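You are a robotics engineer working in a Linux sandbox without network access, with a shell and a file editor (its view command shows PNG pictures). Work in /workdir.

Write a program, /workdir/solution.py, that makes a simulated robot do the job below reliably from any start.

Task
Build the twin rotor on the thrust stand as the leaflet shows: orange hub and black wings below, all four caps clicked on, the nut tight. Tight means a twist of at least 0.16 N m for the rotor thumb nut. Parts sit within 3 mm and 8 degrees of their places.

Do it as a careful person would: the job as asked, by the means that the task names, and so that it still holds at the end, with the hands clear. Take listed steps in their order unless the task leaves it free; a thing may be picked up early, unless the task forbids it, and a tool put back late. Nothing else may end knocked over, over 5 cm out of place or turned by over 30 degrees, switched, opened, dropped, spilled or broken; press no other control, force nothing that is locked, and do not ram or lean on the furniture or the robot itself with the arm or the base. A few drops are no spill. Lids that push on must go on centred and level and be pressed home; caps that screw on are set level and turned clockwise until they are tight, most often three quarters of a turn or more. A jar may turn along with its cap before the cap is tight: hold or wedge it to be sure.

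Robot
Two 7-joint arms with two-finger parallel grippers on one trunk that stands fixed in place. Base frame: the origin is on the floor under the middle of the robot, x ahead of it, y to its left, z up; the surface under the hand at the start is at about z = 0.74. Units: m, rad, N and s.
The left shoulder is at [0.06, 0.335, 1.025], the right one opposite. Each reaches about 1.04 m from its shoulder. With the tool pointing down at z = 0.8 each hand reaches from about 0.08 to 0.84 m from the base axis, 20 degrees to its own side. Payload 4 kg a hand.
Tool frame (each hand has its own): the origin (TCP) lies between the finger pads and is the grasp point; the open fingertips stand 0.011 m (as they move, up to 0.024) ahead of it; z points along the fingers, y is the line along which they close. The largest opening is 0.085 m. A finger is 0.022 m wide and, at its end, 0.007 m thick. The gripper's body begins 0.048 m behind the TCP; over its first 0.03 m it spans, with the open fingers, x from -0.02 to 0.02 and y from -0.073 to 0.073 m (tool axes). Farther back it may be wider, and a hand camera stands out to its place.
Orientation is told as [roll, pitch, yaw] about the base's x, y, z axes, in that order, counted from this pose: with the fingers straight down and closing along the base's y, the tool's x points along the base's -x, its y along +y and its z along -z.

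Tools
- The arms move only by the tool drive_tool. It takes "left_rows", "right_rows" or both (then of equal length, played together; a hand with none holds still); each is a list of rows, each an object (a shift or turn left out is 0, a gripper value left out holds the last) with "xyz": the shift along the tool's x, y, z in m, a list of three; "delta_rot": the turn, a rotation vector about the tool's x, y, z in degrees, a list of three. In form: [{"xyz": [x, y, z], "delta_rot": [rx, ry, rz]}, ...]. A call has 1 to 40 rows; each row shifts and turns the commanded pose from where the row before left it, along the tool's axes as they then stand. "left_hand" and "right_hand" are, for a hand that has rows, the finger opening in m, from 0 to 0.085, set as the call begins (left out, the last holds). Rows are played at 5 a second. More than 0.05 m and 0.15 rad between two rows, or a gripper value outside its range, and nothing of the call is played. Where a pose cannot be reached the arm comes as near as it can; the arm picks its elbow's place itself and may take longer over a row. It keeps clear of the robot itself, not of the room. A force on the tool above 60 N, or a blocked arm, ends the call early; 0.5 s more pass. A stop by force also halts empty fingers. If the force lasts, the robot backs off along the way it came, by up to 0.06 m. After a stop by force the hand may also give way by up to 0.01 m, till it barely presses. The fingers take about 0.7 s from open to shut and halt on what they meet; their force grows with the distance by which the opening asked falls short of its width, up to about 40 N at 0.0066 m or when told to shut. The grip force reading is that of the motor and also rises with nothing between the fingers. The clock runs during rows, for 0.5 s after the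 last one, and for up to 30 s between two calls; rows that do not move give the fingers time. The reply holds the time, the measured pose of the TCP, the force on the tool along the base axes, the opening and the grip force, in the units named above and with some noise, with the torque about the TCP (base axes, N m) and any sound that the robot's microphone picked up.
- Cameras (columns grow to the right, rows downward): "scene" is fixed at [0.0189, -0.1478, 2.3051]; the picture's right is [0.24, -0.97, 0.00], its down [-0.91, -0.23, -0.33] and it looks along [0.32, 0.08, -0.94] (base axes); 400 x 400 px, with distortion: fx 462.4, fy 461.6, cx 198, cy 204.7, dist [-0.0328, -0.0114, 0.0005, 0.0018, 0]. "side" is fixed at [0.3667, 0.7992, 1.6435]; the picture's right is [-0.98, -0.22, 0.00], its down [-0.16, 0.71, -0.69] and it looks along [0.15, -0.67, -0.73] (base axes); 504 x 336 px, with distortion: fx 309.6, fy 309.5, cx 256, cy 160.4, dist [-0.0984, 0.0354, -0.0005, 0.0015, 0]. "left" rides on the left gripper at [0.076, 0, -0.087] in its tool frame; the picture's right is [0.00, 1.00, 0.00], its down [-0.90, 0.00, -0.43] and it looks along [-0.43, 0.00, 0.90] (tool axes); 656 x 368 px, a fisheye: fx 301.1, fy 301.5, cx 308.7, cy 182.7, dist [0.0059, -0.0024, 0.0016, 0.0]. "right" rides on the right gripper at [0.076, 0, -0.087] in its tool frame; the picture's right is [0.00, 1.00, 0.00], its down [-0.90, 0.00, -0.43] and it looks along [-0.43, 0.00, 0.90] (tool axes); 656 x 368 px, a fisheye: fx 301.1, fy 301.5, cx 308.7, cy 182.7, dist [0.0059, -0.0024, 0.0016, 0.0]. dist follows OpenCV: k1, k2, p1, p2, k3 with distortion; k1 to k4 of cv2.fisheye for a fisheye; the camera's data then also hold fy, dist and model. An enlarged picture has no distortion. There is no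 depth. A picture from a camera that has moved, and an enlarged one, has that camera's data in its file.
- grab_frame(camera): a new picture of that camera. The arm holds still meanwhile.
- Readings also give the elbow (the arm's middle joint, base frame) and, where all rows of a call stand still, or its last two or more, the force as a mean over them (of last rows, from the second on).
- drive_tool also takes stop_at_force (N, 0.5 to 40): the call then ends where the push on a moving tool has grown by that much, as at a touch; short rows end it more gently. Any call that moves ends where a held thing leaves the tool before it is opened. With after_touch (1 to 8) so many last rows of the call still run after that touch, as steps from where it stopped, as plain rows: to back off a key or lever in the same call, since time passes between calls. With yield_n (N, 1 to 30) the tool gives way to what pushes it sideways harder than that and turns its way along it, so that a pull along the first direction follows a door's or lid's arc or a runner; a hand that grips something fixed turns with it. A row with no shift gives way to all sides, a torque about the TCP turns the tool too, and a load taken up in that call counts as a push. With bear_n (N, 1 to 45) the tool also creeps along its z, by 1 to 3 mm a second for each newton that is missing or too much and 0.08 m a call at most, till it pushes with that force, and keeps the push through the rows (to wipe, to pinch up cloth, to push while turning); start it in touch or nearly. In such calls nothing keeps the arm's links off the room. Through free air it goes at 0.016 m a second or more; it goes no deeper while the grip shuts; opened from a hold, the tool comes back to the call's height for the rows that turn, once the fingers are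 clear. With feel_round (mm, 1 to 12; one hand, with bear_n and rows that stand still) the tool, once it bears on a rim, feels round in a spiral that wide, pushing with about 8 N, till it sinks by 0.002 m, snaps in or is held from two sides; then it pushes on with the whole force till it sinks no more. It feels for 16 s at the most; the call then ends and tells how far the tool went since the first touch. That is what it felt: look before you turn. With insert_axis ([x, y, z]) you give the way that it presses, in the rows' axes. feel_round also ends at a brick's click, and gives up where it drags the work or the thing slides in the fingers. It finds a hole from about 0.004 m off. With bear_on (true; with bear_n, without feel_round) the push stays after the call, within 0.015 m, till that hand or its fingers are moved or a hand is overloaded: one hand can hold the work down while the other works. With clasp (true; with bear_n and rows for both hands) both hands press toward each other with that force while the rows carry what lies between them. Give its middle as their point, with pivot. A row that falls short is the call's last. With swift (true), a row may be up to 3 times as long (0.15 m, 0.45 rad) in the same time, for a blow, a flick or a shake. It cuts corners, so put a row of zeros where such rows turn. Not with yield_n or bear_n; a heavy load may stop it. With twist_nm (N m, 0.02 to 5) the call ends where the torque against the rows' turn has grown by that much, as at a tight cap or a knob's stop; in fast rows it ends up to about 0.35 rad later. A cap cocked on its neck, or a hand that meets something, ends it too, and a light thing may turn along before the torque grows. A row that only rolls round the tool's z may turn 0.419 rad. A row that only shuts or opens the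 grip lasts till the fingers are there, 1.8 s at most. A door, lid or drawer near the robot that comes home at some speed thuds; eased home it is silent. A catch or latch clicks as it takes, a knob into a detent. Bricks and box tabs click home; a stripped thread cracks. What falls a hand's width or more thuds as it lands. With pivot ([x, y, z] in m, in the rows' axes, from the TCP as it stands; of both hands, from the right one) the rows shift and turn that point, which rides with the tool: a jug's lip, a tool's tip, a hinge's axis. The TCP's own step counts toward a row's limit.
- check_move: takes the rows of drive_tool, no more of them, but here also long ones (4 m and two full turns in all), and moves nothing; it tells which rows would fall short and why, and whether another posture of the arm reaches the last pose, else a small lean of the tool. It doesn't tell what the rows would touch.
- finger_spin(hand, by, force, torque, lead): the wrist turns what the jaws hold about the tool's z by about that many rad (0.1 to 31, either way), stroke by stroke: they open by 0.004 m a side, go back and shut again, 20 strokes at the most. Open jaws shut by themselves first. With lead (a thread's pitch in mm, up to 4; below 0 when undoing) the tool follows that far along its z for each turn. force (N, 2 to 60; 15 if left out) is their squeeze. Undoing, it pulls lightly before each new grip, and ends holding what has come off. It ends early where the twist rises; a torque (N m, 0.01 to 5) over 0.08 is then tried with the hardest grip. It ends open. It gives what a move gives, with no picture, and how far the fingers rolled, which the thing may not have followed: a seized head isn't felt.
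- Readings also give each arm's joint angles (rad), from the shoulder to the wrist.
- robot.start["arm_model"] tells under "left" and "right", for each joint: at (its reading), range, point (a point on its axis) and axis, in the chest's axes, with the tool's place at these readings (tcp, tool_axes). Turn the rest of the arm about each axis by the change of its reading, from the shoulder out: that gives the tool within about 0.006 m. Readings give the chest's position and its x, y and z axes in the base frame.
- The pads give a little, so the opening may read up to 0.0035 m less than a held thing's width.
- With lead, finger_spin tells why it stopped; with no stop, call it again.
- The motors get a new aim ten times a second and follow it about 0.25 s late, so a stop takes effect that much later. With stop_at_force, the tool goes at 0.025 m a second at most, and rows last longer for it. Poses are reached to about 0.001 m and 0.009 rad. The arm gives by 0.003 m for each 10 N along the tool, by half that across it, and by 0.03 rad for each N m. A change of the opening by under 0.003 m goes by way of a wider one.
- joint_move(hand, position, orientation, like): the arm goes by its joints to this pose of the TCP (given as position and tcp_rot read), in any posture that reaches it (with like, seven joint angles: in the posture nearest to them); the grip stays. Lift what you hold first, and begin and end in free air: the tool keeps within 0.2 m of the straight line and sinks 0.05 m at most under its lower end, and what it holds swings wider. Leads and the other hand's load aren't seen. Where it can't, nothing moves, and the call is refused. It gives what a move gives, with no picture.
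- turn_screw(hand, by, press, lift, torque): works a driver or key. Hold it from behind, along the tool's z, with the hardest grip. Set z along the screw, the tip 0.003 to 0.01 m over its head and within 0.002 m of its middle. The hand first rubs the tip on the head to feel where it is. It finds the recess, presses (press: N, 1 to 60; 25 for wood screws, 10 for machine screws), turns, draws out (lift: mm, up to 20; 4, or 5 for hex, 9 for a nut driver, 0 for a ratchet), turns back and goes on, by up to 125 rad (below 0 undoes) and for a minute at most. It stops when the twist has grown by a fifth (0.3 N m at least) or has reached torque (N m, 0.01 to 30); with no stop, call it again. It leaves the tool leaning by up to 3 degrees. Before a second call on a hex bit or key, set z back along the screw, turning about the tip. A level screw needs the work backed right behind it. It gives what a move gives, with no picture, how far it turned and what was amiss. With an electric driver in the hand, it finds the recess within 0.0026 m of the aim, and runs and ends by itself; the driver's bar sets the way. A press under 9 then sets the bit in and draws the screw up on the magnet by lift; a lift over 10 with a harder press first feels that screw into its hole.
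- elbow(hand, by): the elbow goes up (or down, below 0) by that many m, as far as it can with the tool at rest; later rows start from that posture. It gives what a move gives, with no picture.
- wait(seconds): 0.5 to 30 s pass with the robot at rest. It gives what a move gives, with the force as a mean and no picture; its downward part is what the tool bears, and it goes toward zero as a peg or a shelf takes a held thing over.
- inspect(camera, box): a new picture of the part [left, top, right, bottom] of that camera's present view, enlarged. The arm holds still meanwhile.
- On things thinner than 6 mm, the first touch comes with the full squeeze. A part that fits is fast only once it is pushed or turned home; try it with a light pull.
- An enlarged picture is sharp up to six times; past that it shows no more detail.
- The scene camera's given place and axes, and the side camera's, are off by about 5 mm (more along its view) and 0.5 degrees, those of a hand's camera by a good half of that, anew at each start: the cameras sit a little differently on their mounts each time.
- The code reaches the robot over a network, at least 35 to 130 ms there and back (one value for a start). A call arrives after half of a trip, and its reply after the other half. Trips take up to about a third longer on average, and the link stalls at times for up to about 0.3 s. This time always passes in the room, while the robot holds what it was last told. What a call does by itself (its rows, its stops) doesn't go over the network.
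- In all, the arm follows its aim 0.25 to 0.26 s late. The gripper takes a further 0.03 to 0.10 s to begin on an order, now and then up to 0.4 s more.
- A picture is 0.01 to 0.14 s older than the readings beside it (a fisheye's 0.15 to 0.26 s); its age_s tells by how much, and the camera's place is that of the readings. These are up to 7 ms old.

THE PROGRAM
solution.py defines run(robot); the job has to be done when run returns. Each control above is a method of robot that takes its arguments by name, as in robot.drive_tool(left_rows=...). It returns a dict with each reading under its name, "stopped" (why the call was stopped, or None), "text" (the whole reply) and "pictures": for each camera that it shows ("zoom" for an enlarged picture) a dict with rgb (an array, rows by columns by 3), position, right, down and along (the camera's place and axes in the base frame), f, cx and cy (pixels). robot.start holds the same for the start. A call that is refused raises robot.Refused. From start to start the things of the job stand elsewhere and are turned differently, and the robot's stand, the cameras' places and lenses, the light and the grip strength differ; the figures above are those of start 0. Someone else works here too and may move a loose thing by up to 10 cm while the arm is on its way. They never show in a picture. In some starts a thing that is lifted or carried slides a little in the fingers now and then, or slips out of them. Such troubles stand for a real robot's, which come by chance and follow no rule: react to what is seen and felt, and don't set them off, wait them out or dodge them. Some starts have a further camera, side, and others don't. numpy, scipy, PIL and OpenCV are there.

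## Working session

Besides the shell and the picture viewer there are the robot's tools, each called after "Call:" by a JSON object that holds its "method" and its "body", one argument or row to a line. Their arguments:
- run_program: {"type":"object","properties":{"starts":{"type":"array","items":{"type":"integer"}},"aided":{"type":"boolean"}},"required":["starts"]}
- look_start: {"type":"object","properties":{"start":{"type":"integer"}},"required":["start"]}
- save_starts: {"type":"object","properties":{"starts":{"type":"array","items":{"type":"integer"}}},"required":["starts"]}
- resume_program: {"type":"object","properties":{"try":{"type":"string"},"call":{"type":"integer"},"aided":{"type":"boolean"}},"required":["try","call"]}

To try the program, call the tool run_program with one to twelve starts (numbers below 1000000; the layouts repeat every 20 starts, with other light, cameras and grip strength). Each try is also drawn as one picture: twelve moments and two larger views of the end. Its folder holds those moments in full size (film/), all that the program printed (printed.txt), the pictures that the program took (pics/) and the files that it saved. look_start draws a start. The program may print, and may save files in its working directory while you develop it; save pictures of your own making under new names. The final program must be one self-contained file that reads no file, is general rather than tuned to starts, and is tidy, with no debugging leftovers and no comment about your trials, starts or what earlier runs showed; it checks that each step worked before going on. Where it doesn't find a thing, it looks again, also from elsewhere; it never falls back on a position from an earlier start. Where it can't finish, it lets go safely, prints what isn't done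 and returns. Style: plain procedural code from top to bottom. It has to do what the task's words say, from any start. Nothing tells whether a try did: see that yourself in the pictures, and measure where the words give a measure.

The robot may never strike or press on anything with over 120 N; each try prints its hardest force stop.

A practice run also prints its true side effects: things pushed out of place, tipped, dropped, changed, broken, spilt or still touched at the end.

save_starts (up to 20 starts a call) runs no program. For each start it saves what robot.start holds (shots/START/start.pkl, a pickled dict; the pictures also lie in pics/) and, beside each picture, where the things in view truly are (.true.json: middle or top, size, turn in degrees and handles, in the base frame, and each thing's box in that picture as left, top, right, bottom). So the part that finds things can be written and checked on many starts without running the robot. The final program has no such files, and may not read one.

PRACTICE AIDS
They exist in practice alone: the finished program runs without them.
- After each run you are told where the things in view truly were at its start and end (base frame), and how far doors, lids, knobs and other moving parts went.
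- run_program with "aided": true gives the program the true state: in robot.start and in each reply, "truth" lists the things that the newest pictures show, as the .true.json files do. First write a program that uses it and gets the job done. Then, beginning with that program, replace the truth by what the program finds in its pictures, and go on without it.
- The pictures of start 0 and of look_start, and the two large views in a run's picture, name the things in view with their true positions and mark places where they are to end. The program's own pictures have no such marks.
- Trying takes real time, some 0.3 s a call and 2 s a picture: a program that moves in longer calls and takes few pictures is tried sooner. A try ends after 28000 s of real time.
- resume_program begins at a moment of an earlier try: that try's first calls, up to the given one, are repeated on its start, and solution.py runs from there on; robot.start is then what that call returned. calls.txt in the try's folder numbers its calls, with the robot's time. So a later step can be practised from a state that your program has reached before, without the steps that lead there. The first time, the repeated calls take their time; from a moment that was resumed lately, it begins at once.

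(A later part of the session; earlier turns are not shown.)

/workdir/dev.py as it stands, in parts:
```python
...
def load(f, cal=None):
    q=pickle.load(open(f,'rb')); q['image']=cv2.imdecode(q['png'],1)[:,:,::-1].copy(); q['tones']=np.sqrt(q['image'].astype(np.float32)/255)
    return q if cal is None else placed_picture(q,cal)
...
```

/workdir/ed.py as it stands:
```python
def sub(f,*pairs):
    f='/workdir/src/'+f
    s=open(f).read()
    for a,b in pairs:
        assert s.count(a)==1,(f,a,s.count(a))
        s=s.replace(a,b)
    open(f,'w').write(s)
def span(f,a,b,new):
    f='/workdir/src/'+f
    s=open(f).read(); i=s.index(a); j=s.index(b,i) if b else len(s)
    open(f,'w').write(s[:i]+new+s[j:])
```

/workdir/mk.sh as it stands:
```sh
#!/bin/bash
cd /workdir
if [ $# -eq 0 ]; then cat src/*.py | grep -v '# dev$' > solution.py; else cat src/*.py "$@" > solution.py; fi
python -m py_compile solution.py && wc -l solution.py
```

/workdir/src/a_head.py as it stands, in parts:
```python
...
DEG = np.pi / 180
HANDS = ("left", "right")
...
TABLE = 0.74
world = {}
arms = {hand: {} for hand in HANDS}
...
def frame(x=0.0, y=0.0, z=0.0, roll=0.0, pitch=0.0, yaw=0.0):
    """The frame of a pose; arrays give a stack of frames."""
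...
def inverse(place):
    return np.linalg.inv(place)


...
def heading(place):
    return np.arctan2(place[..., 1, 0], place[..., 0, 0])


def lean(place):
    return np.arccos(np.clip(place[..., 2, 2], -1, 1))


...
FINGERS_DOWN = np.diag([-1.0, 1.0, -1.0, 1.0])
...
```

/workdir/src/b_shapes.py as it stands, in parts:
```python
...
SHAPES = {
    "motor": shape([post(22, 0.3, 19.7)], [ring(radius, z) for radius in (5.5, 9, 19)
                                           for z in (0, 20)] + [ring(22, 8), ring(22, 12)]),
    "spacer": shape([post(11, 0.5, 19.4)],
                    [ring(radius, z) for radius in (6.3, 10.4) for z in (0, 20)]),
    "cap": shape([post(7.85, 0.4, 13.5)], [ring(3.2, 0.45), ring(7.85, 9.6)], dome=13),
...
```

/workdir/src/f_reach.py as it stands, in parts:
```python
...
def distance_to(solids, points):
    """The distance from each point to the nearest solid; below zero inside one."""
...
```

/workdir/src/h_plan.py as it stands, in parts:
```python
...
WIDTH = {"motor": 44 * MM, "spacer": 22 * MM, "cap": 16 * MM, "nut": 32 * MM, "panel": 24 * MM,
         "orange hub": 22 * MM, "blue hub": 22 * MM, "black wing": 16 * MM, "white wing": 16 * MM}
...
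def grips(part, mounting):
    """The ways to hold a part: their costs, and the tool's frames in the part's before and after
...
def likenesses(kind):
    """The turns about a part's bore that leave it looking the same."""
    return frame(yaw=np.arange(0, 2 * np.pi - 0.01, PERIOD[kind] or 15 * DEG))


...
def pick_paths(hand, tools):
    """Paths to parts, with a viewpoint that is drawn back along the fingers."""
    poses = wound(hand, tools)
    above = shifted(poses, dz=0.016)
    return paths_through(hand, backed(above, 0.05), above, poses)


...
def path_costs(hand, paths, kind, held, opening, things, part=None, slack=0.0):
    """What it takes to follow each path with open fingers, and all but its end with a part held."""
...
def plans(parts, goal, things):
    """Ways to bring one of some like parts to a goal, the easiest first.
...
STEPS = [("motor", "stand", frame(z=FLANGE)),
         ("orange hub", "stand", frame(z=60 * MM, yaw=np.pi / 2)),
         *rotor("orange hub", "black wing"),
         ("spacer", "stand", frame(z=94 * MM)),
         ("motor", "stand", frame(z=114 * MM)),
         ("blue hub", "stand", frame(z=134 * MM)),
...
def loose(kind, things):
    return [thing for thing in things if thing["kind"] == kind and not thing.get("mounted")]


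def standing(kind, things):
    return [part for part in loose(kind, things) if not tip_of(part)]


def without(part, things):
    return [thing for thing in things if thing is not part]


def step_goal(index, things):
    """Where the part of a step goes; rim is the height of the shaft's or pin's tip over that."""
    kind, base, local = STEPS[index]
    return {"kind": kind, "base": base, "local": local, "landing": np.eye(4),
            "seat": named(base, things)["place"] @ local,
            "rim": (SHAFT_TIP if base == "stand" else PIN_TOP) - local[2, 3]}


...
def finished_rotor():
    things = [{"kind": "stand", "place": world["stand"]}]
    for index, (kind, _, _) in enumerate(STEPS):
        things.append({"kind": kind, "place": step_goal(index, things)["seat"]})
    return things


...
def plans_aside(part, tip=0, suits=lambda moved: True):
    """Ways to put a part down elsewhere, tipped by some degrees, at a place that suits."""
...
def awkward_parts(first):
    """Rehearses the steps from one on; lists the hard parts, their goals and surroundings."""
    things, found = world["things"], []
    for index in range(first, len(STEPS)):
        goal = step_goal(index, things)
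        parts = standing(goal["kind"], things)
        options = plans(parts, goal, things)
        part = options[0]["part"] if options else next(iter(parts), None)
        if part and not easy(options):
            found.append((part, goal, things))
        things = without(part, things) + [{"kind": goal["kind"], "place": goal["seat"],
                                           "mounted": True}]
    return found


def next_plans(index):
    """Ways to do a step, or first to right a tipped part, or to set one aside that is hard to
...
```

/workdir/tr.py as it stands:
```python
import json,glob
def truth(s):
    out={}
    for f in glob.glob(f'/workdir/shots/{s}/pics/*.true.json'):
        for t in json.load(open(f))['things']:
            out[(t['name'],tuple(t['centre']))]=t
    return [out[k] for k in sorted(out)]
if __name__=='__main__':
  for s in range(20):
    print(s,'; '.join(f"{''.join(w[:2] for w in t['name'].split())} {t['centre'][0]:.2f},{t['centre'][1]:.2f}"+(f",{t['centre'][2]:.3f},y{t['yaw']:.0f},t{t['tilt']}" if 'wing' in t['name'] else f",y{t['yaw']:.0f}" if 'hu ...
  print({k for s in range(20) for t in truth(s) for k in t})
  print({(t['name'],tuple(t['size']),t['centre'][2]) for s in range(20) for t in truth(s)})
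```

```bash
cd /workdir && cat > q1.py <<'EOF'
from dev import *
exec(open('hooks.py').read().split('_snap, _run')[0].split('DEV = ')[1].split('\n',1)[1])
def desc(pl):
    G=pl['hold']; t=lean(G@FINGERS_DOWN)/DEG*(1 if G[2,0]<=1e-6 else -1)
    return '%s%+.0f(%.1f)@%s'%(pl['hand'][0],t,pl['cost'],(pl['part']['place'][:2,3]*1000).round())
for n in (3,4,5,6,11,12):
    W,A,_,_=pickle.load(open(f'runs/033_start45/state{n:02d}.pkl','rb')); world.clear(); world.update(W)
    for h in HANDS: arms[h].update(A[h])
    things=world['things']; out=[]
    for index in range(n,13):
        goal=step_goal(index,things); parts=standing(goal['kind'],things); options=plans(parts,goal,things)
        part=options[0]['part'] if options else next(iter(parts),None)
        if goal['kind']=='cap':
            best={}
            for o in options: best.setdefault(id(o['part']),desc(o))
            out.append('%d: %s'%(index,list(best.values())))
        things=without(part,things)+[{'kind':goal['kind'],'place':goal['seat'],'mounted':True}]
    print(n); print('   '+'\n   '.join(out))
EOF
python q1.py
```

```text
3
   4: ['r+25(2.9)@[402. 197.]', 'r+25(3.0)@[ 476. -409.]', 'r+25(3.1)@[ 421. -250.]', 'r-50(4.1)@[602. 142.]']
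   5: ['l+25(3.1)@[ 421. -250.]', 'r+0(4.6)@[ 476. -409.]', 'r-50(5.4)@[602. 142.]']
   11: ['r+0(3.2)@[ 476. -409.]']
   12: ['r-50(3.9)@[602. 142.]']
4
   4: ['r+25(2.9)@[402. 197.]', 'r+25(3.0)@[ 476. -409.]', 'r+25(3.1)@[ 421. -250.]', 'r-50(4.0)@[602. 142.]']
   5: ['l+25(3.1)@[ 421. -250.]', 'r+0(4.6)@[ 476. -409.]', 'r-50(5.3)@[602. 142.]']
   11: ['r+0(3.2)@[ 476. -409.]']
   12: ['r-50(3.8)@[602. 142.]']
5
   5: ['l+25(3.1)@[ 421. -250.]', 'r+0(4.6)@[ 476. -409.]', 'r-50(5.5)@[602. 142.]']
   11: ['r+0(3.2)@[ 476. -409.]']
   12: ['r-50(4.1)@[602. 142.]']
6
   11: ['r+0(3.2)@[ 476. -409.]']
   12: ['r-50(3.7)@[602. 142.]']
11
   11: ['r-15(2.9)@[ 476. -409.]']
   12: []
12
   12: []
```

```bash
cd /workdir && cat > q2.py <<'EOF'
from dev import *
def desc(pl):
    G=pl['hold']; t=lean(G@FINGERS_DOWN)/DEG*(1 if G[2,0]<=1e-6 else -1)
    return '%s%+.0f(%.1f)@%s'%(pl['hand'][0],t,pl['cost'],(pl['part']['place'][:2,3]*1000).round())
for n in (6,9,10,11,12):
    W,A,_,_=pickle.load(open(f'runs/033_start45/state{n:02d}.pkl','rb')); world.clear(); world.update(W)
    for h in HANDS: arms[h].update(A[h])
    things=world['things']
    part=[t for t in loose('cap',things) if abs(t['place'][0,3]-.6)<.02][0]
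    print(n,[(t['kind'],(t['place'][:3,3]*1000).round().tolist(),round(heading(t['place'])/DEG,1)) for t in things if t.get('mounted') and ('wing' in t['kind'] or 'hub' in t['kind'])])
    efforts,grasps,holds=grips(part,True); turns=likenesses('cap')
    opened=(turns@grasps[:,None]).reshape(-1,4,4); held=np.repeat(inverse(holds),len(turns),0)
    for hand in HANDS:
        f=pick_paths(hand,part['place']@opened)
        c=path_costs(hand,f,'cap',held,0.028,things,part).reshape(len(holds),-1)
        print('  ',hand,c.min(1).round(1),np.isfinite(c).sum(1))
    if n==9:
        print([(p['kind'],p['place'][:2,3]) for p,_,_ in awkward_parts(9)])
    if n==12:
        print([desc(p) for p in plans_aside(part)][:3])
EOF
python q2.py
```

```text
6 [('orange hub', [605.0, 20.0, 800.0], np.float64(-89.5)), ('black wing', [605.0, -10.0, 806.0], np.float64(-89.5)), ('black wing', [605.0, 50.0, 806.0], np.float64(90.5))]
   left [inf inf inf inf inf inf inf inf inf] [0 0 0 0 0 0 0 0 0]
   right [inf inf inf inf 2.4 inf inf inf 1.4] [0 0 0 0 1 0 0 0 1]
9 [('orange hub', [605.0, 20.0, 800.0], np.float64(-88.4)), ('black wing', [605.0, -10.0, 806.0], np.float64(-88.1)), ('black wing', [604.0, 50.0, 805.0], np.float64(91.4)), ('blue hub', [605.0, 20.0, 874.0], np.float64(-179.9))]
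   left [inf inf inf inf inf inf inf inf inf] [0 0 0 0 0 0 0 0 0]
   right [inf inf inf inf inf inf inf inf inf] [0 0 0 0 0 0 0 0 0]
[('cap', array([0.602, 0.142]))]
10 [('orange hub', [605.0, 20.0, 800.0], np.float64(-88.4)), ('black wing', [605.0, -10.0, 806.0], np.float64(-88.1)), ('black wing', [604.0, 50.0, 805.0], np.float64(91.4)), ('blue hub', [605.0, 20.0, 874.0], np.float64(-179.9)), ('white wing', [575.0, 20.0, 880.0], np.float64(-179.9))]
   left [inf inf inf inf inf inf inf inf inf] [0 0 0 0 0 0 0 0 0]
   right [inf inf inf inf inf inf inf inf inf] [0 0 0 0 0 0 0 0 0]
11 [('orange hub', [605.0, 20.0, 800.0], np.float64(-88.4)), ('black wing', [605.0, -10.0, 806.0], np.float64(-88.1)), ('black wing', [604.0, 50.0, 805.0], np.float64(91.4)), ('blue hub', [605.0, 20.0, 874.0], np.float64(179.2)), ('white wing', [575.0, 21.0, 880.0], np.float64(179.2)), ('white wing', [635.0, 20.0, 880.0], np.float64(-0.8))]
   left [inf inf inf inf inf inf inf inf inf] [0 0 0 0 0 0 0 0 0]
   right [inf inf inf inf inf inf inf inf inf] [0 0 0 0 0 0 0 0 0]
12 [('orange hub', [605.0, 20.0, 800.0], np.float64(-88.4)), ('black wing', [605.0, -10.0, 806.0], np.float64(-88.1)), ('black wing', [604.0, 50.0, 805.0], np.float64(91.4)), ('blue hub', [605.0, 20.0, 874.0], np.float64(179.4)), ('white wing', [575.0, 21.0, 880.0], np.float64(179.4)), ('white wing', [635.0, 20.0, 880.0], np.float64(-0.6))]
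   left [inf inf inf inf inf inf inf inf inf] [0 0 0 0 0 0 0 0 0]
   right [inf inf inf inf inf inf inf inf inf] [0 0 0 0 0 0 0 0 0]
[]
```

```bash
cd /workdir && cat > q3.py <<'EOF'
from dev import *
W,A,_,_=pickle.load(open(f'runs/033_start45/state12.pkl','rb')); world.update(W)
for h in HANDS: arms[h].update(A[h])
kind=sys.argv[1]; n=int(sys.argv[2]); sx=float(sys.argv[3])
world['stand']=frame(sx,0.02,TABLE)
things=[dict(t,mounted=True) for t in finished_rotor()[:n+1]]+[{'kind':'wall','place':world['stand']}]
for dx in np.arange(0.20,-0.21,-0.02):
    row=''
    for dy in np.arange(0.24,-0.01,-0.015):
        part={'kind':kind,'place':frame(sx+dx,0.02+dy,TABLE)}
        if distance_to(SHAPES['stand']['bulk'],np.array([[dx,dy,0.005]]))[0]<WIDTH[kind]/2: row+='  S'; continue
        efforts,grasps,holds=grips(part,False); turns=likenesses(kind)
        opened=(turns@grasps[:,None]).reshape(-1,4,4); held=np.repeat(inverse(holds),len(turns),0)
        k=sum(np.isfinite(path_costs(hand,pick_paths(hand,part['place']@opened),kind,held,WIDTH[kind]+0.006,things,part)).sum() for hand in HANDS)
        row+='%3s'%(min(k,99) if k else '#')
    print('%5.2f'%dx,row,flush=True)
EOF
(python q3.py cap 11 0.605 > q3a.txt &  python q3.py nut 14 0.5 > q3b.txt; wait); cat q3a.txt; echo; cat q3b.txt
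```

```text
 0.20  79 75 73 78 76 72 68 66 60 50 45 33 23 17 16  9  4
 0.18  83 84 81 82 78 75 72 66 64 55 51 37 26 18 11  9  6
 0.16  99 99 99 99 99 99 94 69 64 53 49 36 25 20 11 10  6
 0.14  99 99 99 99 99 99 98 97 88 70 60 33 22 17 10 10  6
 0.12  99 99 99 99 99 95 95 86 82 72 55 30 24 17  9  8  6
 0.10  99 99 99 99 97 89 87 85 83 66 49 27 17 11  7  8  6
 0.08  99 99 86 70 54 41 28 30 30 30 23  5  3  3  3  3  2
 0.06  99 94 74 62 46 31 27 16 12 12  #  S  S  S  S  S  S
 0.04  97 79 60 48 30 18  6  4  4  2  #  S  S  S  S  S  S
 0.02  93 81 60 45 28  8  #  #  #  #  #  S  S  S  S  S  S
 0.00  99 79 65 43 26 18  2  2  2  3  #  S  S  S  S  S  S
-0.02  99 99 84 67 58 34 25 22 19 13  #  S  S  S  S  S  S
-0.04  99 99 99 97 81 68 52 44 45 27  #  S  S  S  S  S  S
-0.06  99 99 99 99 99 99 99 80 76 63 25  S  S  S  S  S  S
-0.08  99 99 99 99 99 99 99 99 99 99 90 43 25 20 12  8  6
-0.10  99 99 99 99 99 99 99 99 99 99 99 78 50 34 19 15  9
-0.12  99 99 99 99 99 99 99 99 99 99 99 90 63 47 23 17 11
-0.14  99 99 99 99 99 99 99 99 99 99 99 99 69 55 31 21 13
-0.16  99 99 99 99 99 99 99 99 99 99 99 99 94 75 32 26 19
-0.18  99 99 99 99 99 99 99 99 99 99 99 99 99 86 47 44 46
-0.20  99 99 99 99 99 99 99 99 99 99 99 99 99 99 99 75 65

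 0.20  99 99 99 99 99 99 99 99 99 99 99 72 48 34 30 19 16
 0.18  99 99 99 99 99 99 99 99 99 99 95 60 40 29 17 12 12
 0.16  99 99 99 99 99 99 99 99 99 99 93 65 43 30 15 12  8
 0.14  99 99 99 99 99 99 99 99 99 99 92 58 36 27 15 14 10
 0.12  99 99 99 99 99 99 99 99 99 99 93 50 32 26 13 11 10
 0.10  99 99 99 99 99 99 99 99 99 95 66 34 23 18 11  9  8
 0.08  99 99 99 99 91 73 75 71 60 50 33 20  7  4  3  #  #
 0.06  99 99 99 84 61 55 50 38 31 18  S  S  S  S  S  S  S
 0.04  99 96 69 57 39 25 17 11 10  #  S  S  S  S  S  S  S
 0.02  99 84 61 46 28 11  3  2  2  #  S  S  S  S  S  S  S
 0.00  99 90 72 46 28 17  2  2  3  #  S  S  S  S  S  S  S
-0.02  99 99 92 68 48 29 19 19 19  #  S  S  S  S  S  S  S
-0.04  99 99 99 99 74 58 47 42 40  2  S  S  S  S  S  S  S
-0.06  99 99 99 99 99 99 94 73 73 39  S  S  S  S  S  S  S
-0.08  99 99 99 99 99 99 99 99 97 82 60 32 11  6  3  #  #
-0.10  99 99 99 99 99 99 99 99 99 99 99 60 37 26 12  8  8
-0.12  99 99 99 99 99 99 99 99 99 99 99 76 49 36 16 10  8
-0.14  99 99 99 99 99 99 99 99 99 99 99 88 57 43 20 13  6
-0.16  99 99 99 99 99 99 99 99 99 99 99 99 77 56 23 17 10
-0.18  99 99 99 99 99 99 99 99 99 99 99 99 95 70 39 35 34
-0.20  99 99 99 99 99 99 99 99 99 99 99 99 99 99 92 56 45
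```

```bash
cd /workdir && cat > e3.py <<'EOF'
from ed import *
sub('h_plan.py',
('''    """Rehearses the steps from one on; lists the hard parts, their goals and surroundings."""
''','''    """Rehearses the steps from one on; lists the hard parts, their goals and surroundings.

    Each wing counts twice, swung to either side, since a rotor doesn't stay quite in its place.
    """
'''),
('''        things = without(part, things) + [{"kind": goal["kind"], "place": goal["seat"],
                                           "mounted": True}]
''','''        swings = frame(yaw=np.array([-4, 4] if "wing" in goal["kind"] else [0]) * DEG)
        things = without(part, things) + [{"kind": goal["kind"], "place": place, "mounted": True}
                                          for place in goal["seat"] @ swings]
'''))
EOF
cat > off2.py <<'EOF'
from dev import *
def desc(pl):
    G=pl['hold']; t=lean(G@FINGERS_DOWN)/DEG*(1 if G[2,0]<=1e-6 else -1)
    return '%s%+.0f(%.1f)'%(pl['hand'][0],t,pl['cost'])
best={}
for f in sorted(glob.glob('runs/0[23]*_start*/state01.pkl')):
    if int(f[5:8])>=29: best[int(f.split('start')[1].split('/')[0])%20]=f
for s in map(int,sys.argv[1:]):
    W,A,_,_=pickle.load(open(best[s],'rb')); world.clear(); world.update(W)
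    for h in HANDS: arms[h].update(A[h])
    out=[]; t0=time.time()
    for i in range(1,len(STEPS)):
      for _ in range(8):
        pl=next_plans(i); kind=STEPS[i][0]
        if not pl:
            out.append(kind+':NONE'); g=step_goal(i,world['things']); part=loose(kind,world['things'])[0]
            part.update(place=g['seat'],mounted=True); break
        p=pl[0]; g=p['goal']; k=g['kind']; k=k[:1]+k.split()[-1][:2]
        old=p['part']['place'][:2,3]-world['stand'][:2,3]
        p['part']['place']=g['seat']@p['placed']
        if g['base']=='table':
            out.append('[ASIDE@%d %s %s %s]'%(i,k,desc(p),(old*100).round().astype(int)))
        else:
            if p['cost']>5: out.append(k+':'+desc(p))
            p['part']['mounted']=True; break
    print(s,'%.0fs'%(time.time()-t0),' '.join(out),flush=True)
EOF
(python off2.py 0 1 2 3 4 5 6 7 8 9 > o_a.txt & python off2.py 10 11 12 13 14 15 16 17 18 19 > o_b.txt; wait); cat o_a.txt o_b.txt > o_old.txt; cat o_old.txt
```

```text
0 54s [ASIDE@2 wwi r+0(3.7) [ 21 -22]] [ASIDE@2 ppa r-25(2.8) [20 -2]] [ASIDE@2 nnu l-15(1.6) [9 1]] wwi:r+0(5.3)
1 32s [ASIDE@2 cca r-15(1.7) [  1 -13]] wwi:l+0(5.1)
2 28s [ASIDE@2 bwi l+0(3.1) [ 5 17]] bwi:l+15(6.8) wwi:l-25(5.3) cca:r+25(6.1)
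3 31s [ASIDE@2 cca l+0(2.7) [-7  4]] bwi:l+15(5.3) bwi:l+15(5.8) wwi:r+0(5.3)
4 26s [ASIDE@2 ppa l+0(2.4) [-3 13]] wwi:r+0(5.3)
5 53s [ASIDE@2 ssp r+0(1.7) [  2 -12]] [ASIDE@2 ppa l-25(3.1) [20  2]] [ASIDE@2 nnu l+0(1.5) [-12   5]] bwi:l+15(5.3) [ASIDE@9 cca r-50(3.4) [ 0 12]] wwi:r+0(5.7)
6 46s [ASIDE@2 wwi r+0(2.1) [  6 -11]] [ASIDE@2 nnu l+0(1.6) [-17   0]] bwi:l+15(5.4)
7 51s [ASIDE@2 bwi l+0(4.3) [7 8]] [ASIDE@2 nnu r-15(2.0) [18  6]] wwi:r+15(5.2)
8 22s [ASIDE@2 bwi r-15(1.9) [10 16]] [ASIDE@2 ssp r+0(1.9) [7 2]] [ASIDE@2 nnu l-25(2.1) [17  6]] wwi:r+0(5.4)
9 16s [ASIDE@2 ssp l+0(3.3) [7 2]] [ASIDE@2 ppa l-15(3.1) [21  2]] bwi:l+15(5.4) bhu:r+50(5.7)
10 18s wwi:r+0(5.3)
11 28s [ASIDE@2 bwi l+0(4.7) [ 8 25]]
12 38s [ASIDE@2 wwi r+0(2.9) [ -1 -19]] [ASIDE@2 nnu l+0(1.7) [8 9]] bwi:l+15(5.0) wwi:r+0(5.4)
13 33s [ASIDE@2 nnu r+0(1.4) [  1 -10]] wwi:r-15(5.5)
14 40s [ASIDE@2 bwi l+15(2.7) [-6 11]] [ASIDE@2 nnu r-15(1.7) [-14  -3]] wwi:l-25(5.2)
15 40s [ASIDE@2 ppa l-38(3.6) [25  1]] [ASIDE@2 nnu r+0(1.5) [-14  -5]] wwi:r-25(5.3)
16 40s [ASIDE@2 mmo l-15(1.7) [ 7 13]] [ASIDE@2 nnu r-15(2.6) [ 22 -26]] bwi:l+15(6.8) wwi:l-25(6.1)
17 29s [ASIDE@2 bwi l+0(4.1) [18 13]] bwi:l+15(5.9) wwi:r-25(5.7)
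18 42s [ASIDE@2 bwi r+0(4.6) [  1 -10]] [ASIDE@2 mmo l+0(1.9) [8 1]] wwi:r+0(6.7)
19 19s bwi:l+15(5.2)
```

```bash
cd /workdir && grep -c "counts twice" src/h_plan.py; grep -q "counts twice" src/h_plan.py || python e3.py; (python off2.py 0 1 2 3 4 5 6 7 8 9 > o_a.txt & python off2.py 10 11 12 13 14 15 16 17 18 19 > o_b.txt; wait); cat o_a.txt o_b.txt
```

```text
0
0 62s [ASIDE@2 wwi r+0(3.7) [ 21 -22]] [ASIDE@2 ppa r-25(2.8) [20 -2]] [ASIDE@2 nnu l-15(1.6) [9 1]] wwi:r+0(5.3)
1 32s [ASIDE@2 cca r-15(1.7) [  1 -13]] wwi:l+0(5.1)
2 32s [ASIDE@2 bwi l+0(3.1) [ 5 17]] bwi:l+15(6.8) wwi:l-25(5.3) cca:r+25(6.1)
3 34s [ASIDE@2 cca l+0(2.7) [-7  4]] bwi:l+15(5.3) bwi:l+15(5.8) wwi:r+0(5.3)
4 23s [ASIDE@2 ppa l+0(2.4) [-3 13]] wwi:r+0(5.3)
5 61s [ASIDE@2 ssp r+0(1.7) [  2 -12]] [ASIDE@2 cca l+0(1.6) [ 0 12]] [ASIDE@2 ppa l-25(2.9) [20  2]] [ASIDE@2 nnu l+0(1.5) [-12   5]] bwi:l+15(5.3) wwi:r+0(5.7)
6 51s [ASIDE@2 wwi r+0(2.1) [  6 -11]] [ASIDE@2 nnu l+0(1.6) [-17   0]] bwi:l+15(5.4)
7 53s [ASIDE@2 bwi l+0(4.3) [7 8]] [ASIDE@2 nnu r-15(2.0) [18  6]] wwi:r+15(5.2)
8 28s [ASIDE@2 bwi r-15(1.9) [10 16]] [ASIDE@2 ssp r+0(1.9) [7 2]] [ASIDE@2 nnu l-25(2.1) [17  6]] wwi:r+0(5.4)
9 23s [ASIDE@2 ssp l+0(3.3) [7 2]] [ASIDE@2 bhu l+0(1.7) [ -1 -12]] [ASIDE@2 ppa l-15(3.1) [21  2]] bwi:l+15(5.4)
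10 21s wwi:r+0(5.3)
11 33s [ASIDE@2 bwi l+0(4.7) [ 8 25]]
12 45s [ASIDE@2 wwi r+0(2.9) [ -1 -19]] [ASIDE@2 nnu l+0(1.7) [8 9]] bwi:l+15(5.0) [ASIDE@9 ppa l+0(2.3) [-14  -3]] wwi:r+0(5.4)
13 37s [ASIDE@2 nnu r+0(1.4) [  1 -10]] wwi:r-15(5.5)
14 48s [ASIDE@2 bwi l+15(2.7) [-6 11]] [ASIDE@2 ppa r-15(2.1) [11 -3]] [ASIDE@2 nnu r-15(1.7) [-14  -3]] wwi:l-25(5.2)
15 38s [ASIDE@2 ppa l-38(3.6) [25  1]] [ASIDE@2 nnu r+0(1.5) [-14  -5]] wwi:r-25(5.3)
16 40s [ASIDE@2 mmo l-15(1.7) [ 7 13]] [ASIDE@2 nnu r-15(2.6) [ 22 -26]] bwi:l+15(6.8) wwi:l-25(6.1)
17 32s [ASIDE@2 bwi l+0(4.1) [18 13]] bwi:l+15(5.9) wwi:r-25(5.7)
18 44s [ASIDE@2 bwi r+0(4.6) [  1 -10]] [ASIDE@2 mmo l+0(1.9) [8 1]] wwi:r+0(6.7)
19 22s bwi:l+15(5.2)
```

```bash
cd /workdir && grep -n "SETBACK" runs/033_start42/detail.txt | cut -c1-160; n=$(grep -n "SETBACK" runs/033_start42/detail.txt | head -1 | cut -d: -f1); sed -n "$((n-4)),$((n+24))p" runs/033_start42/detail.txt | cut -c1-230; echo ....; n=$(grep -n "doesn't go on" runs/033_start42/detail.txt | head -1 | cut -d: -f1); sed -n "$((n-26)),$((n+22))p" runs/033_start42/detail.txt | cut -c1-230
```

```text
45:[397/517 c148 #39]    SETBACK stopped in row 12 (left hand): the held thing left the tool
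78:[697/851 c259 #70]    SETBACK the fingers didn't get it
139:[1070/1308 c416 #107]    SETBACK it doesn't go on
[381/502 c141 #38] checkpoint 4 peak MB 306
[381/504 c143 #38] cap left tilt +25 grip 2 cost 3.0 from [468.2 350.8 740.0 | -0.0 -0.0 0.0] to orange hub
[388/509 c145 #39]    seen [468.1 351.3 740.0 | -0.0 -0.0 -0.0] [1. 1.] moved [-0.1 0.5 0.0 | -0.0 0.0 -0.0]
[394/514 c147 #39]    shut 16.3 [0.1 0.4 0.2] 41.2 [-0.3 -0.1 0.4 | 0.1 0.0 0.0]
[397/517 c148 #39]    SETBACK stopped in row 12 (left hand): the held thing left the tool
[446/580 c177 #51]    rotor orange hub was 1.1 turned by -0.3 [0.09 0.12 0.23 0.8  0.24 0.2 ]
[446/581 c177 #51]    swings [1.1, 1.7]
[446/593 c177 #51] leaflet 0.47 [827. 307.]; rest 0.93 [635. 295.]; rest 0.82 [ 634. -254.]; cap 0.93 [ 586. -145.]; cap 0.92 [ 475. -392.]; cap 0.85 [602. 406.]; cap 0.75 [465. 418.]; spacer 0.74 [400. 287.]; motor 0.72 [454. 212
[492/633 c188 #55]    identify cap 179 0.96 180 | 178 0.95 179 | 177 0.96 179 | 93 0.85 1 | 91 0.86 1 | 14 0.54 67 | 9 0.52 87 | -11 0.52 94
[492/633 c188 #55]    examined cap [465.3 418.1 740.0 | 0.0 -0.0 0.0] -> [464.6 418.2 753.6 | 179.7 0.3 180.0] lean 180 179 0.96, next 93, 4 pictures
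[492/636 c190 #55] cap left tilt +45 grip 3 cost 3.3 from [464.6 418.2 753.6 | 179.7 0.3 180.0] to TABLE [450.0 -90.0 740.0 | 0.0 0.0 0.0] tip 180 -> 90
[501/642 c192 #56]    seen [464.2 418.0 753.6 | 179.7 0.3 -180.0] [1.] moved [0.5 -0.2 -0.0 | -0.0 0.0 -0.0]
[507/648 c194 #56]    shut 15.6 [0.6 0.1 1.4] 40.8 [0.2 -1.0 0.7 | 0.0 -0.1 0.1]
[519/667 c197 #56]    lower to -8.0: [-1.1 0.6 -0.5 | -0.1 -0.3 -0.1] [-0.2 -0.3  0.4] STOP 
[560/708 c210 #60]    identify cap 133 0.93 88 | 133 0.94 88 | 129 0.94 88 | 6 0.53 175 | -1 0.47 4 | -1 0.49 4 | -2 0.53 170 | -5 0.49 168
[560/708 c210 #60]    examined cap [450.6 -82.6 748.9 | -20.4 89.7 -110.3] -> [450.0 -78.4 748.0 | -83.9 71.9 -174.6] lean 88 133 0.93, next 8, 4 pictures
[560/713 c212 #60] cap right tilt +38 grip 2 cost 3.9 from [450.0 -78.4 748.0 | -83.9 71.9 -174.6] to TABLE [450.0 -90.0 740.0 | 0.0 0.0 0.0] tip 90 -> 0
[572/719 c214 #61]    seen [450.1 -78.2 748.1 | -83.9 71.9 -174.6] [0.98] moved [-0.1 0.0 -0.2 | -0.1 -0.0 0.0]
[578/724 c216 #61]    shut 16.3 [-0.2 -0.3 -0.1] 40.7 [-0.6 -0.0 -0.3 | 0.0 -0.1 0.1]
[595/744 c219 #61]    lower to -8.0: [0.1 -0.5 1.3 | 0.0 -0.1 -0.1] [-0.6  0.4  0.2] STOP 
[635/783 c232 #65]    identify cap 123 0.99 1 | 121 0.99 1 | 120 0.99 0 | 91 0.66 180 | 90 0.66 180 | 15 0.57 83 | 14 0.56 84 | 10 0.56 87
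[635/783 c232 #65]    examined cap [450.5 -89.7 740.9 | 0.0 -0.1 104.9] -> [451.0 -90.2 740.3 | 0.2 -0.6 -0.0] lean 1 123 0.99, next 92, 4 pictures
[635/787 c234 #65] cap left tilt -25 grip 6 cost 2.6 from [451.0 -90.2 740.3 | 0.2 -0.6 -0.0] to orange hub
[647/793 c236 #66]    seen [450.9 -90.6 740.3 | 0.2 -0.6 -0.0] [1. 1.] moved [-0.1 -0.4 0.0 | -0.0 0.0 0.0]
[654/798 c238 #66]    shut 16.4 [-0.1  0.5  0. ] 41.4 [1.6 -0.3 -0.4 | 0.2 0.0 0.2]
[661/810 c241 #67]    held [-0.0 0.2 -0.0 | 0.0 0.0 -0.0] 0.83 slid [-0.0 0.3 -1.1 | 0.1 0.6 -0.0] 0.88 shift 0.12
[661/810 c241 #67]    hub [-0.4 -0.0 60.0 | -0.0 0.0 91.3] 0.78 41
[667/818 c243 #67]    lower to -3.0: [-0.3 -0.9 1.3 | -0.2 0.1 0.0] [-0.9  0.6  4.5]  
[670/823 c244 #67]    lower to -12.0: [-0.2 -1.6 0.2 | -0.4 0.4 -0.1] [-3.6  3.  16.3]  heard: snap
....
[953/1152 c365 #98]    held [0.2 0.1 0.0 | -0.1 -0.0 0.0] 0.92 slid [0.3 0.1 -0.3 | -0.2 -0.0 -0.0] 0.93 shift 0.06
[963/1163 c367 #98]    lower to -3.0: [0.2 0.0 -0.5 | -0.0 -0.0 -0.0] [-1.8 -0.8  3.9]  
[967/1170 c371 #99]    hub [0.0 -0.0 134.0 | -0.0 0.0 -179.5] 0.83 91
[967/1170 c371 #99]    after [0.1 0.1 -0.8 | -0.0 -0.0 -0.0] 0.85
[973/1174 c373 #99] checkpoint 9 peak MB 419
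[973/1177 c375 #99] white wing left tilt -15 grip 6 cost 3.7 from [386.1 18.0 741.2 | -0.0 2.3 24.4] to blue hub
[982/1186 c379 #101]    seen [386.1 18.4 740.4 | 1.4 2.0 24.4] [0.97 0.97] moved [0.2 0.4 -0.8 | 1.4 -0.3 -0.0]
[988/1191 c381 #101]    shut 16.0 [ 0.2  1.1 -0.5] 40.6 [-0.2 -1.1 -0.2 | 0.1 0.2 0.3]
[1000/1204 c384 #102]    held [-0.1 0.3 -0.0 | 0.0 0.0 -0.6] 0.63 slid [-1.7 0.4 1.3 | 0.0 4.3 -0.7] 0.77 shift 0.71
[1000/1204 c384 #102]    hub [0.3 0.0 134.0 | -0.0 -0.0 -179.6] 0.80 94
[1006/1212 c386 #102]    lower to -3.0: [-0.2 1.7 19.6 | 0.0 -0.1 -0.1] [-1.5  0.2  1.8] STOP 
[1009/1218 c388 #102]    lower to -3.0: [-0.7 -0.4 19.5 | 0.2 0.2 -0.1] [-1.4 -0.8  0.8] STOP 
[1014/1229 c390 #102]    lower to -3.0: [0.4 1.2 -0.0 | 0.3 -0.0 -0.1] [0.4 0.1 4.9]  
[1019/1238 c394 #103]    hub [-0.0 -0.3 134.0 | -0.0 0.0 -179.9] 0.78 62
[1019/1238 c394 #103]    after [0.0 0.1 -0.4 | -0.0 1.4 -2.0] 0.87
[1024/1242 c396 #103] checkpoint 10 peak MB 419
[1024/1243 c398 #103] white wing left tilt -25 grip 10 cost 5.3 from [417.0 -184.7 740.9 | 0.0 2.7 -89.1] to blue hub
[1031/1252 c402 #105]    seen [417.4 -185.1 740.5 | 0.7 2.0 -89.1] [0.98 0.98] moved [0.4 0.3 -0.4 | 0.7 -0.6 0.0]
[1037/1257 c404 #105]    shut 16.0 [-0.4 -0.2  0.6] 41.0 [-0.5 -2.2 0.2 | 0.2 -0.0 -0.4]
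[1047/1270 c407 #106]    held [-0.0 -0.2 0.0 | -0.0 0.0 0.3] 0.58 slid [-0.3 -0.2 -0.8 | -0.1 3.0 -0.0] 0.81 shift 0.56
[1047/1270 c407 #106]    hub [-0.0 0.0 134.0 | -0.0 0.0 -179.8] 0.82 5
[1054/1281 c409 #106]    lower to -3.0: [-0.2 0.0 -2.6 | 0.2 0.1 -0.1] [-0.1 -0.3  0.1]  
[1057/1287 c411 #107]    held [-0.0 -0.3 0.0 | -0.0 0.0 0.2] 0.77 slid [-0.2 -0.3 1.3 | -0.1 1.2 0.3] 0.88 shift 0.22
[1057/1287 c411 #107]    hub [0.0 0.0 134.0 | -0.0 -0.0 162.2] 0.00 2
[1062/1295 c413 #107]    lower to -3.0: [-0.5 -0.8 17.8 | -0.2 0.1 0.1] [-0.4 -0.5  0.6] STOP 
[1067/1305 c415 #107]    lower to -3.0: [-0.1 0.5 -3.0 | -0.2 -0.4 0.1] [0.7 0.5 1.3]  
[1070/1308 c416 #107]    SETBACK it doesn't go on
[1082/1322 c420 #107]    lower to -8.0: [0.9 0.3 -2.1 | -0.3 0.0 -0.1] [-0.1 -0.4 -0.5] STOP 
[1134/1383 c450 #119]    rotor orange hub was 3.7 turned by -1.3 [0.07 0.13 0.26 0.85 0.24 0.14]
[1134/1383 c450 #119]    swings [2.9, 3.7]
[1134/1385 c450 #119]    rotor blue hub was 0.2 turned by 0.0 [0.17 0.16 0.2  0.17 0.16 0.25 0.88 0.22 0.15 0.22 0.16 0.2 ]
[1134/1385 c450 #119]    swings [0.6]
[1134/1391 c450 #119] leaflet 0.47 [827. 307.]; rest 0.95 [635. 295.]; rest 0.82 [ 634. -254.]; white wing 0.82 [450. 140.]; cap 0.94 [ 586. -145.]; cap 0.87 [602. 406.]; panel 0.72 [813. -98.]; nut 0.90 [ 511. -293.]
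[1134/1397 c452 #119] white wing left tilt +0 grip 3 cost 5.1 from [449.7 140.4 737.9 | -0.3 0.0 89.9] to blue hub
[1150/1406 c456 #121]    seen [449.3 140.7 740.9 | 1.4 1.8 89.8] [0.98 0.98] moved [0.3 0.4 3.0 | 1.7 1.8 -0.1]
[1156/1412 c458 #121]    shut 15.9 [0.8 0.2 0.7] 40.6 [-0.9 0.2 0.7 | -0.0 -0.1 -0.0]
[1165/1426 c461 #122]    held [0.0 -0.2 0.0 | -0.0 0.0 0.1] 0.94 slid [0.7 -0.3 0.8 | -0.1 -0.1 0.1] 0.92 shift 0.11
[1165/1426 c461 #122]    hub [-0.1 -0.2 134.0 | -0.0 0.0 -178.1] 0.71 46
[1172/1438 c463 #122]    lower to -3.0: [0.1 -0.4 1.5 | -0.1 -0.1 -0.1] [-1.6  1.9  7.3]  
[1177/1446 c467 #123]    hub [0.1 -0.1 134.0 | -0.0 0.0 -178.5] 0.64 18
[1177/1446 c467 #123]    after [0.2 0.5 0.4 | -0.0 1.1 0.3] 0.89
[1182/1450 c469 #123] checkpoint 11 peak MB 419
[1182/1452 c471 #123] cap left tilt -15 grip 5 cost 2.9 from [601.8 405.9 740.0 | 0.0 -0.0 0.0] to blue hub
[1188/1457 c473 #124]    seen [601.6 405.9 740.0 | 0.0 -0.0 -0.0] [1. 1.] moved [-0.2 -0.1 0.0 | 0.0 -0.0 -0.0]
[1194/1461 c475 #124]    shut 16.2 [-0.2  0.5 -0.1] 40.8 [0.4 0.7 0.2 | -0.3 -0.1 0.1]
[1201/1470 c478 #125]    held [-0.0 0.3 -0.0 | 0.0 -0.0 -0.0] 0.94 slid [0.2 0.4 0.0 | 0.2 -1.5 -0.0] 0.98 shift 0.09
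[1201/1470 c478 #125]    hub [-0.3 -0.4 134.0 | -0.0 0.0 -177.2] 0.82 61
[1206/1479 c480 #125]    lower to -3.0: [-0.8 0.3 0.8 | 0.0 0.2 0.2] [-1.1 -0.4  8.5]  
[1209/1487 c481 #125]    lower to -12.0: [-0.3 0.7 -0.4 | 0.2 0.6 0.1] [-5.   1.8 17.5]  heard: snap
```

```bash
cd /workdir && sed -n 72,90p runs/033_start42/detail.txt | cut -c1-230; awk '/^(256|257|258|259) /{p=1} /^260 /{p=0} p' runs/033_start42/replies.txt | grep -v "chest\|joint\|elbow" | cut -c1-200 | grep -v "^left_\(torque\|tcp\)\|^right_\(torque\|tcp\)"
```

```text
[679/835 c251 #69]    hub [-0.5 -0.1 60.0 | -0.0 0.0 90.6] 0.89 99
[679/835 c251 #69]    after [-0.0 0.0 0.7 | -0.0 0.0 -0.0] 0.79
[683/837 c252 #69] checkpoint 5 peak MB 415
[683/838 c254 #69] cap right tilt +25 grip 2 cost 3.0 from [475.0 -391.4 740.0 | -0.0 -0.0 0.0] to orange hub
[690/844 c256 #70]    seen [475.2 -391.4 740.0 | 0.0 -0.0 -0.0] [1. 1.] moved [0.2 -0.0 0.0 | 0.0 0.0 -0.0]
[696/850 c258 #70]    shut 0.0 [ 0.   0.6 -0.9] 32.8 [-0.3 -0.3 0.1 | -0.0 0.1 -0.1]
[697/851 c259 #70]    SETBACK the fingers didn't get it
[754/914 c290 #82]    rotor orange hub was 0.6 turned by -1.1 [0.08 0.14 0.28 0.82 0.24 0.21]
[754/914 c290 #82]    swings [0.1, 0.4]
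[754/925 c290 #82] leaflet 0.47 [827. 307.]; rest 0.99 [635. 295.]; rest 0.81 [ 634. -254.]; cap 0.96 [ 586. -145.]; cap 0.94 [ 437. -356.]; cap 0.88 [602. 406.]; spacer 0.74 [401. 287.]; motor 0.74 [454. 212.]; blue hub 0.66 [ 78
[795/962 c300 #86]    identify cap 117 0.97 0 | 117 0.99 1 | 116 1.00 0 | 88 0.66 180 | 87 0.67 179 | 5 0.53 92 | 4 0.53 92 | 1 0.55 91
[795/962 c300 #86]    examined cap [437.0 -356.1 740.0 | -0.0 -0.0 0.0] -> [437.6 -356.1 740.3 | -0.3 0.0 -0.0] lean 0 117 0.97, next 88, 4 pictures
[795/967 c302 #86] cap right tilt -25 grip 6 cost 3.1 from [437.6 -356.1 740.3 | -0.3 0.0 -0.0] to orange hub
[805/972 c304 #87]    seen [437.6 -356.1 740.3 | -0.3 0.0 -0.0] [1. 1.] moved [-0.1 0.1 0.0 | 0.0 0.0 -0.0]
[812/977 c306 #87]    shut 15.6 [ 0.4 -0.3  0.9] 40.7 [-0.2 -1.2 0.4 | 0.2 0.0 -0.0]
[819/990 c309 #88]    held [-0.1 0.1 -0.0 | 0.0 0.0 -0.0] 0.98 slid [-0.1 0.1 0.2 | 0.0 -0.0 -0.0] 0.96 shift 0.03
[819/990 c309 #88]    hub [-0.2 -0.2 60.0 | -0.0 0.0 91.6] 0.73 35
[825/999 c311 #88]    lower to -3.0: [0.1 1.5 1.4 | 0.1 -0.0 -0.1] [ 0.1 -1.1  5.5]  
[828/1003 c312 #88]    lower to -12.0: [-0.2 1.8 0.3 | 0.4 0.4 -0.2] [-3.7 -2.6 17. ]  heard: snap
256 inspect {'camera': 'right', 'box': [268, 119, 348, 198]}
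8.03 times; it has an f, cx and cy of its own
257 drive_tool {'right_rows': 19, 'stop_at_force': 7}
t: 694.0
left_position: [0.4212, 0.5465, 1.0797]
left_ft_force: [-0.5, 1.4, -0.3]
left_width: 0.0852
left_grip_force: 0.0
right_position: [0.4755, -0.3976, 0.7694]
right_ft_force: [0.3, -0.1, 0.4]
right_width: 0.0282
right_grip_force: 0.1
258 drive_tool {'right_rows': 3, 'right_hand': 0.0}
t: 695.5
left_position: [0.4212, 0.5465, 1.0797]
left_ft_force: [0.0, -0.1, -0.2]
left_mean force: [-0.14, 0.09, 0.11]
left_width: 0.0852
left_grip_force: 0.1
right_position: [0.4755, -0.3975, 0.7695]
right_ft_force: [0.0, 0.6, -0.9]
right_mean force: [-0.27, 0.01, -0.06]
right_width: 0.0
right_grip_force: 32.8
259 drive_tool {'right_rows': 3, 'right_hand': 0.028}
t: 696.9
left_position: [0.4212, 0.5465, 1.0797]
left_ft_force: [0.5, -0.1, -0.2]
left_mean force: [0.09, -0.2, -0.07]
left_width: 0.0852
left_grip_force: 0.2
right_position: [0.4755, -0.3975, 0.7695]
right_ft_force: [1.4, -0.5, 0.1]
right_mean force: [-0.08, 0.01, -0.01]
right_width: 0.0281
right_grip_force: 0.1
```

```bash
cd /workdir && ./mk.sh hooks.py
```

```text
2379 solution.py
```

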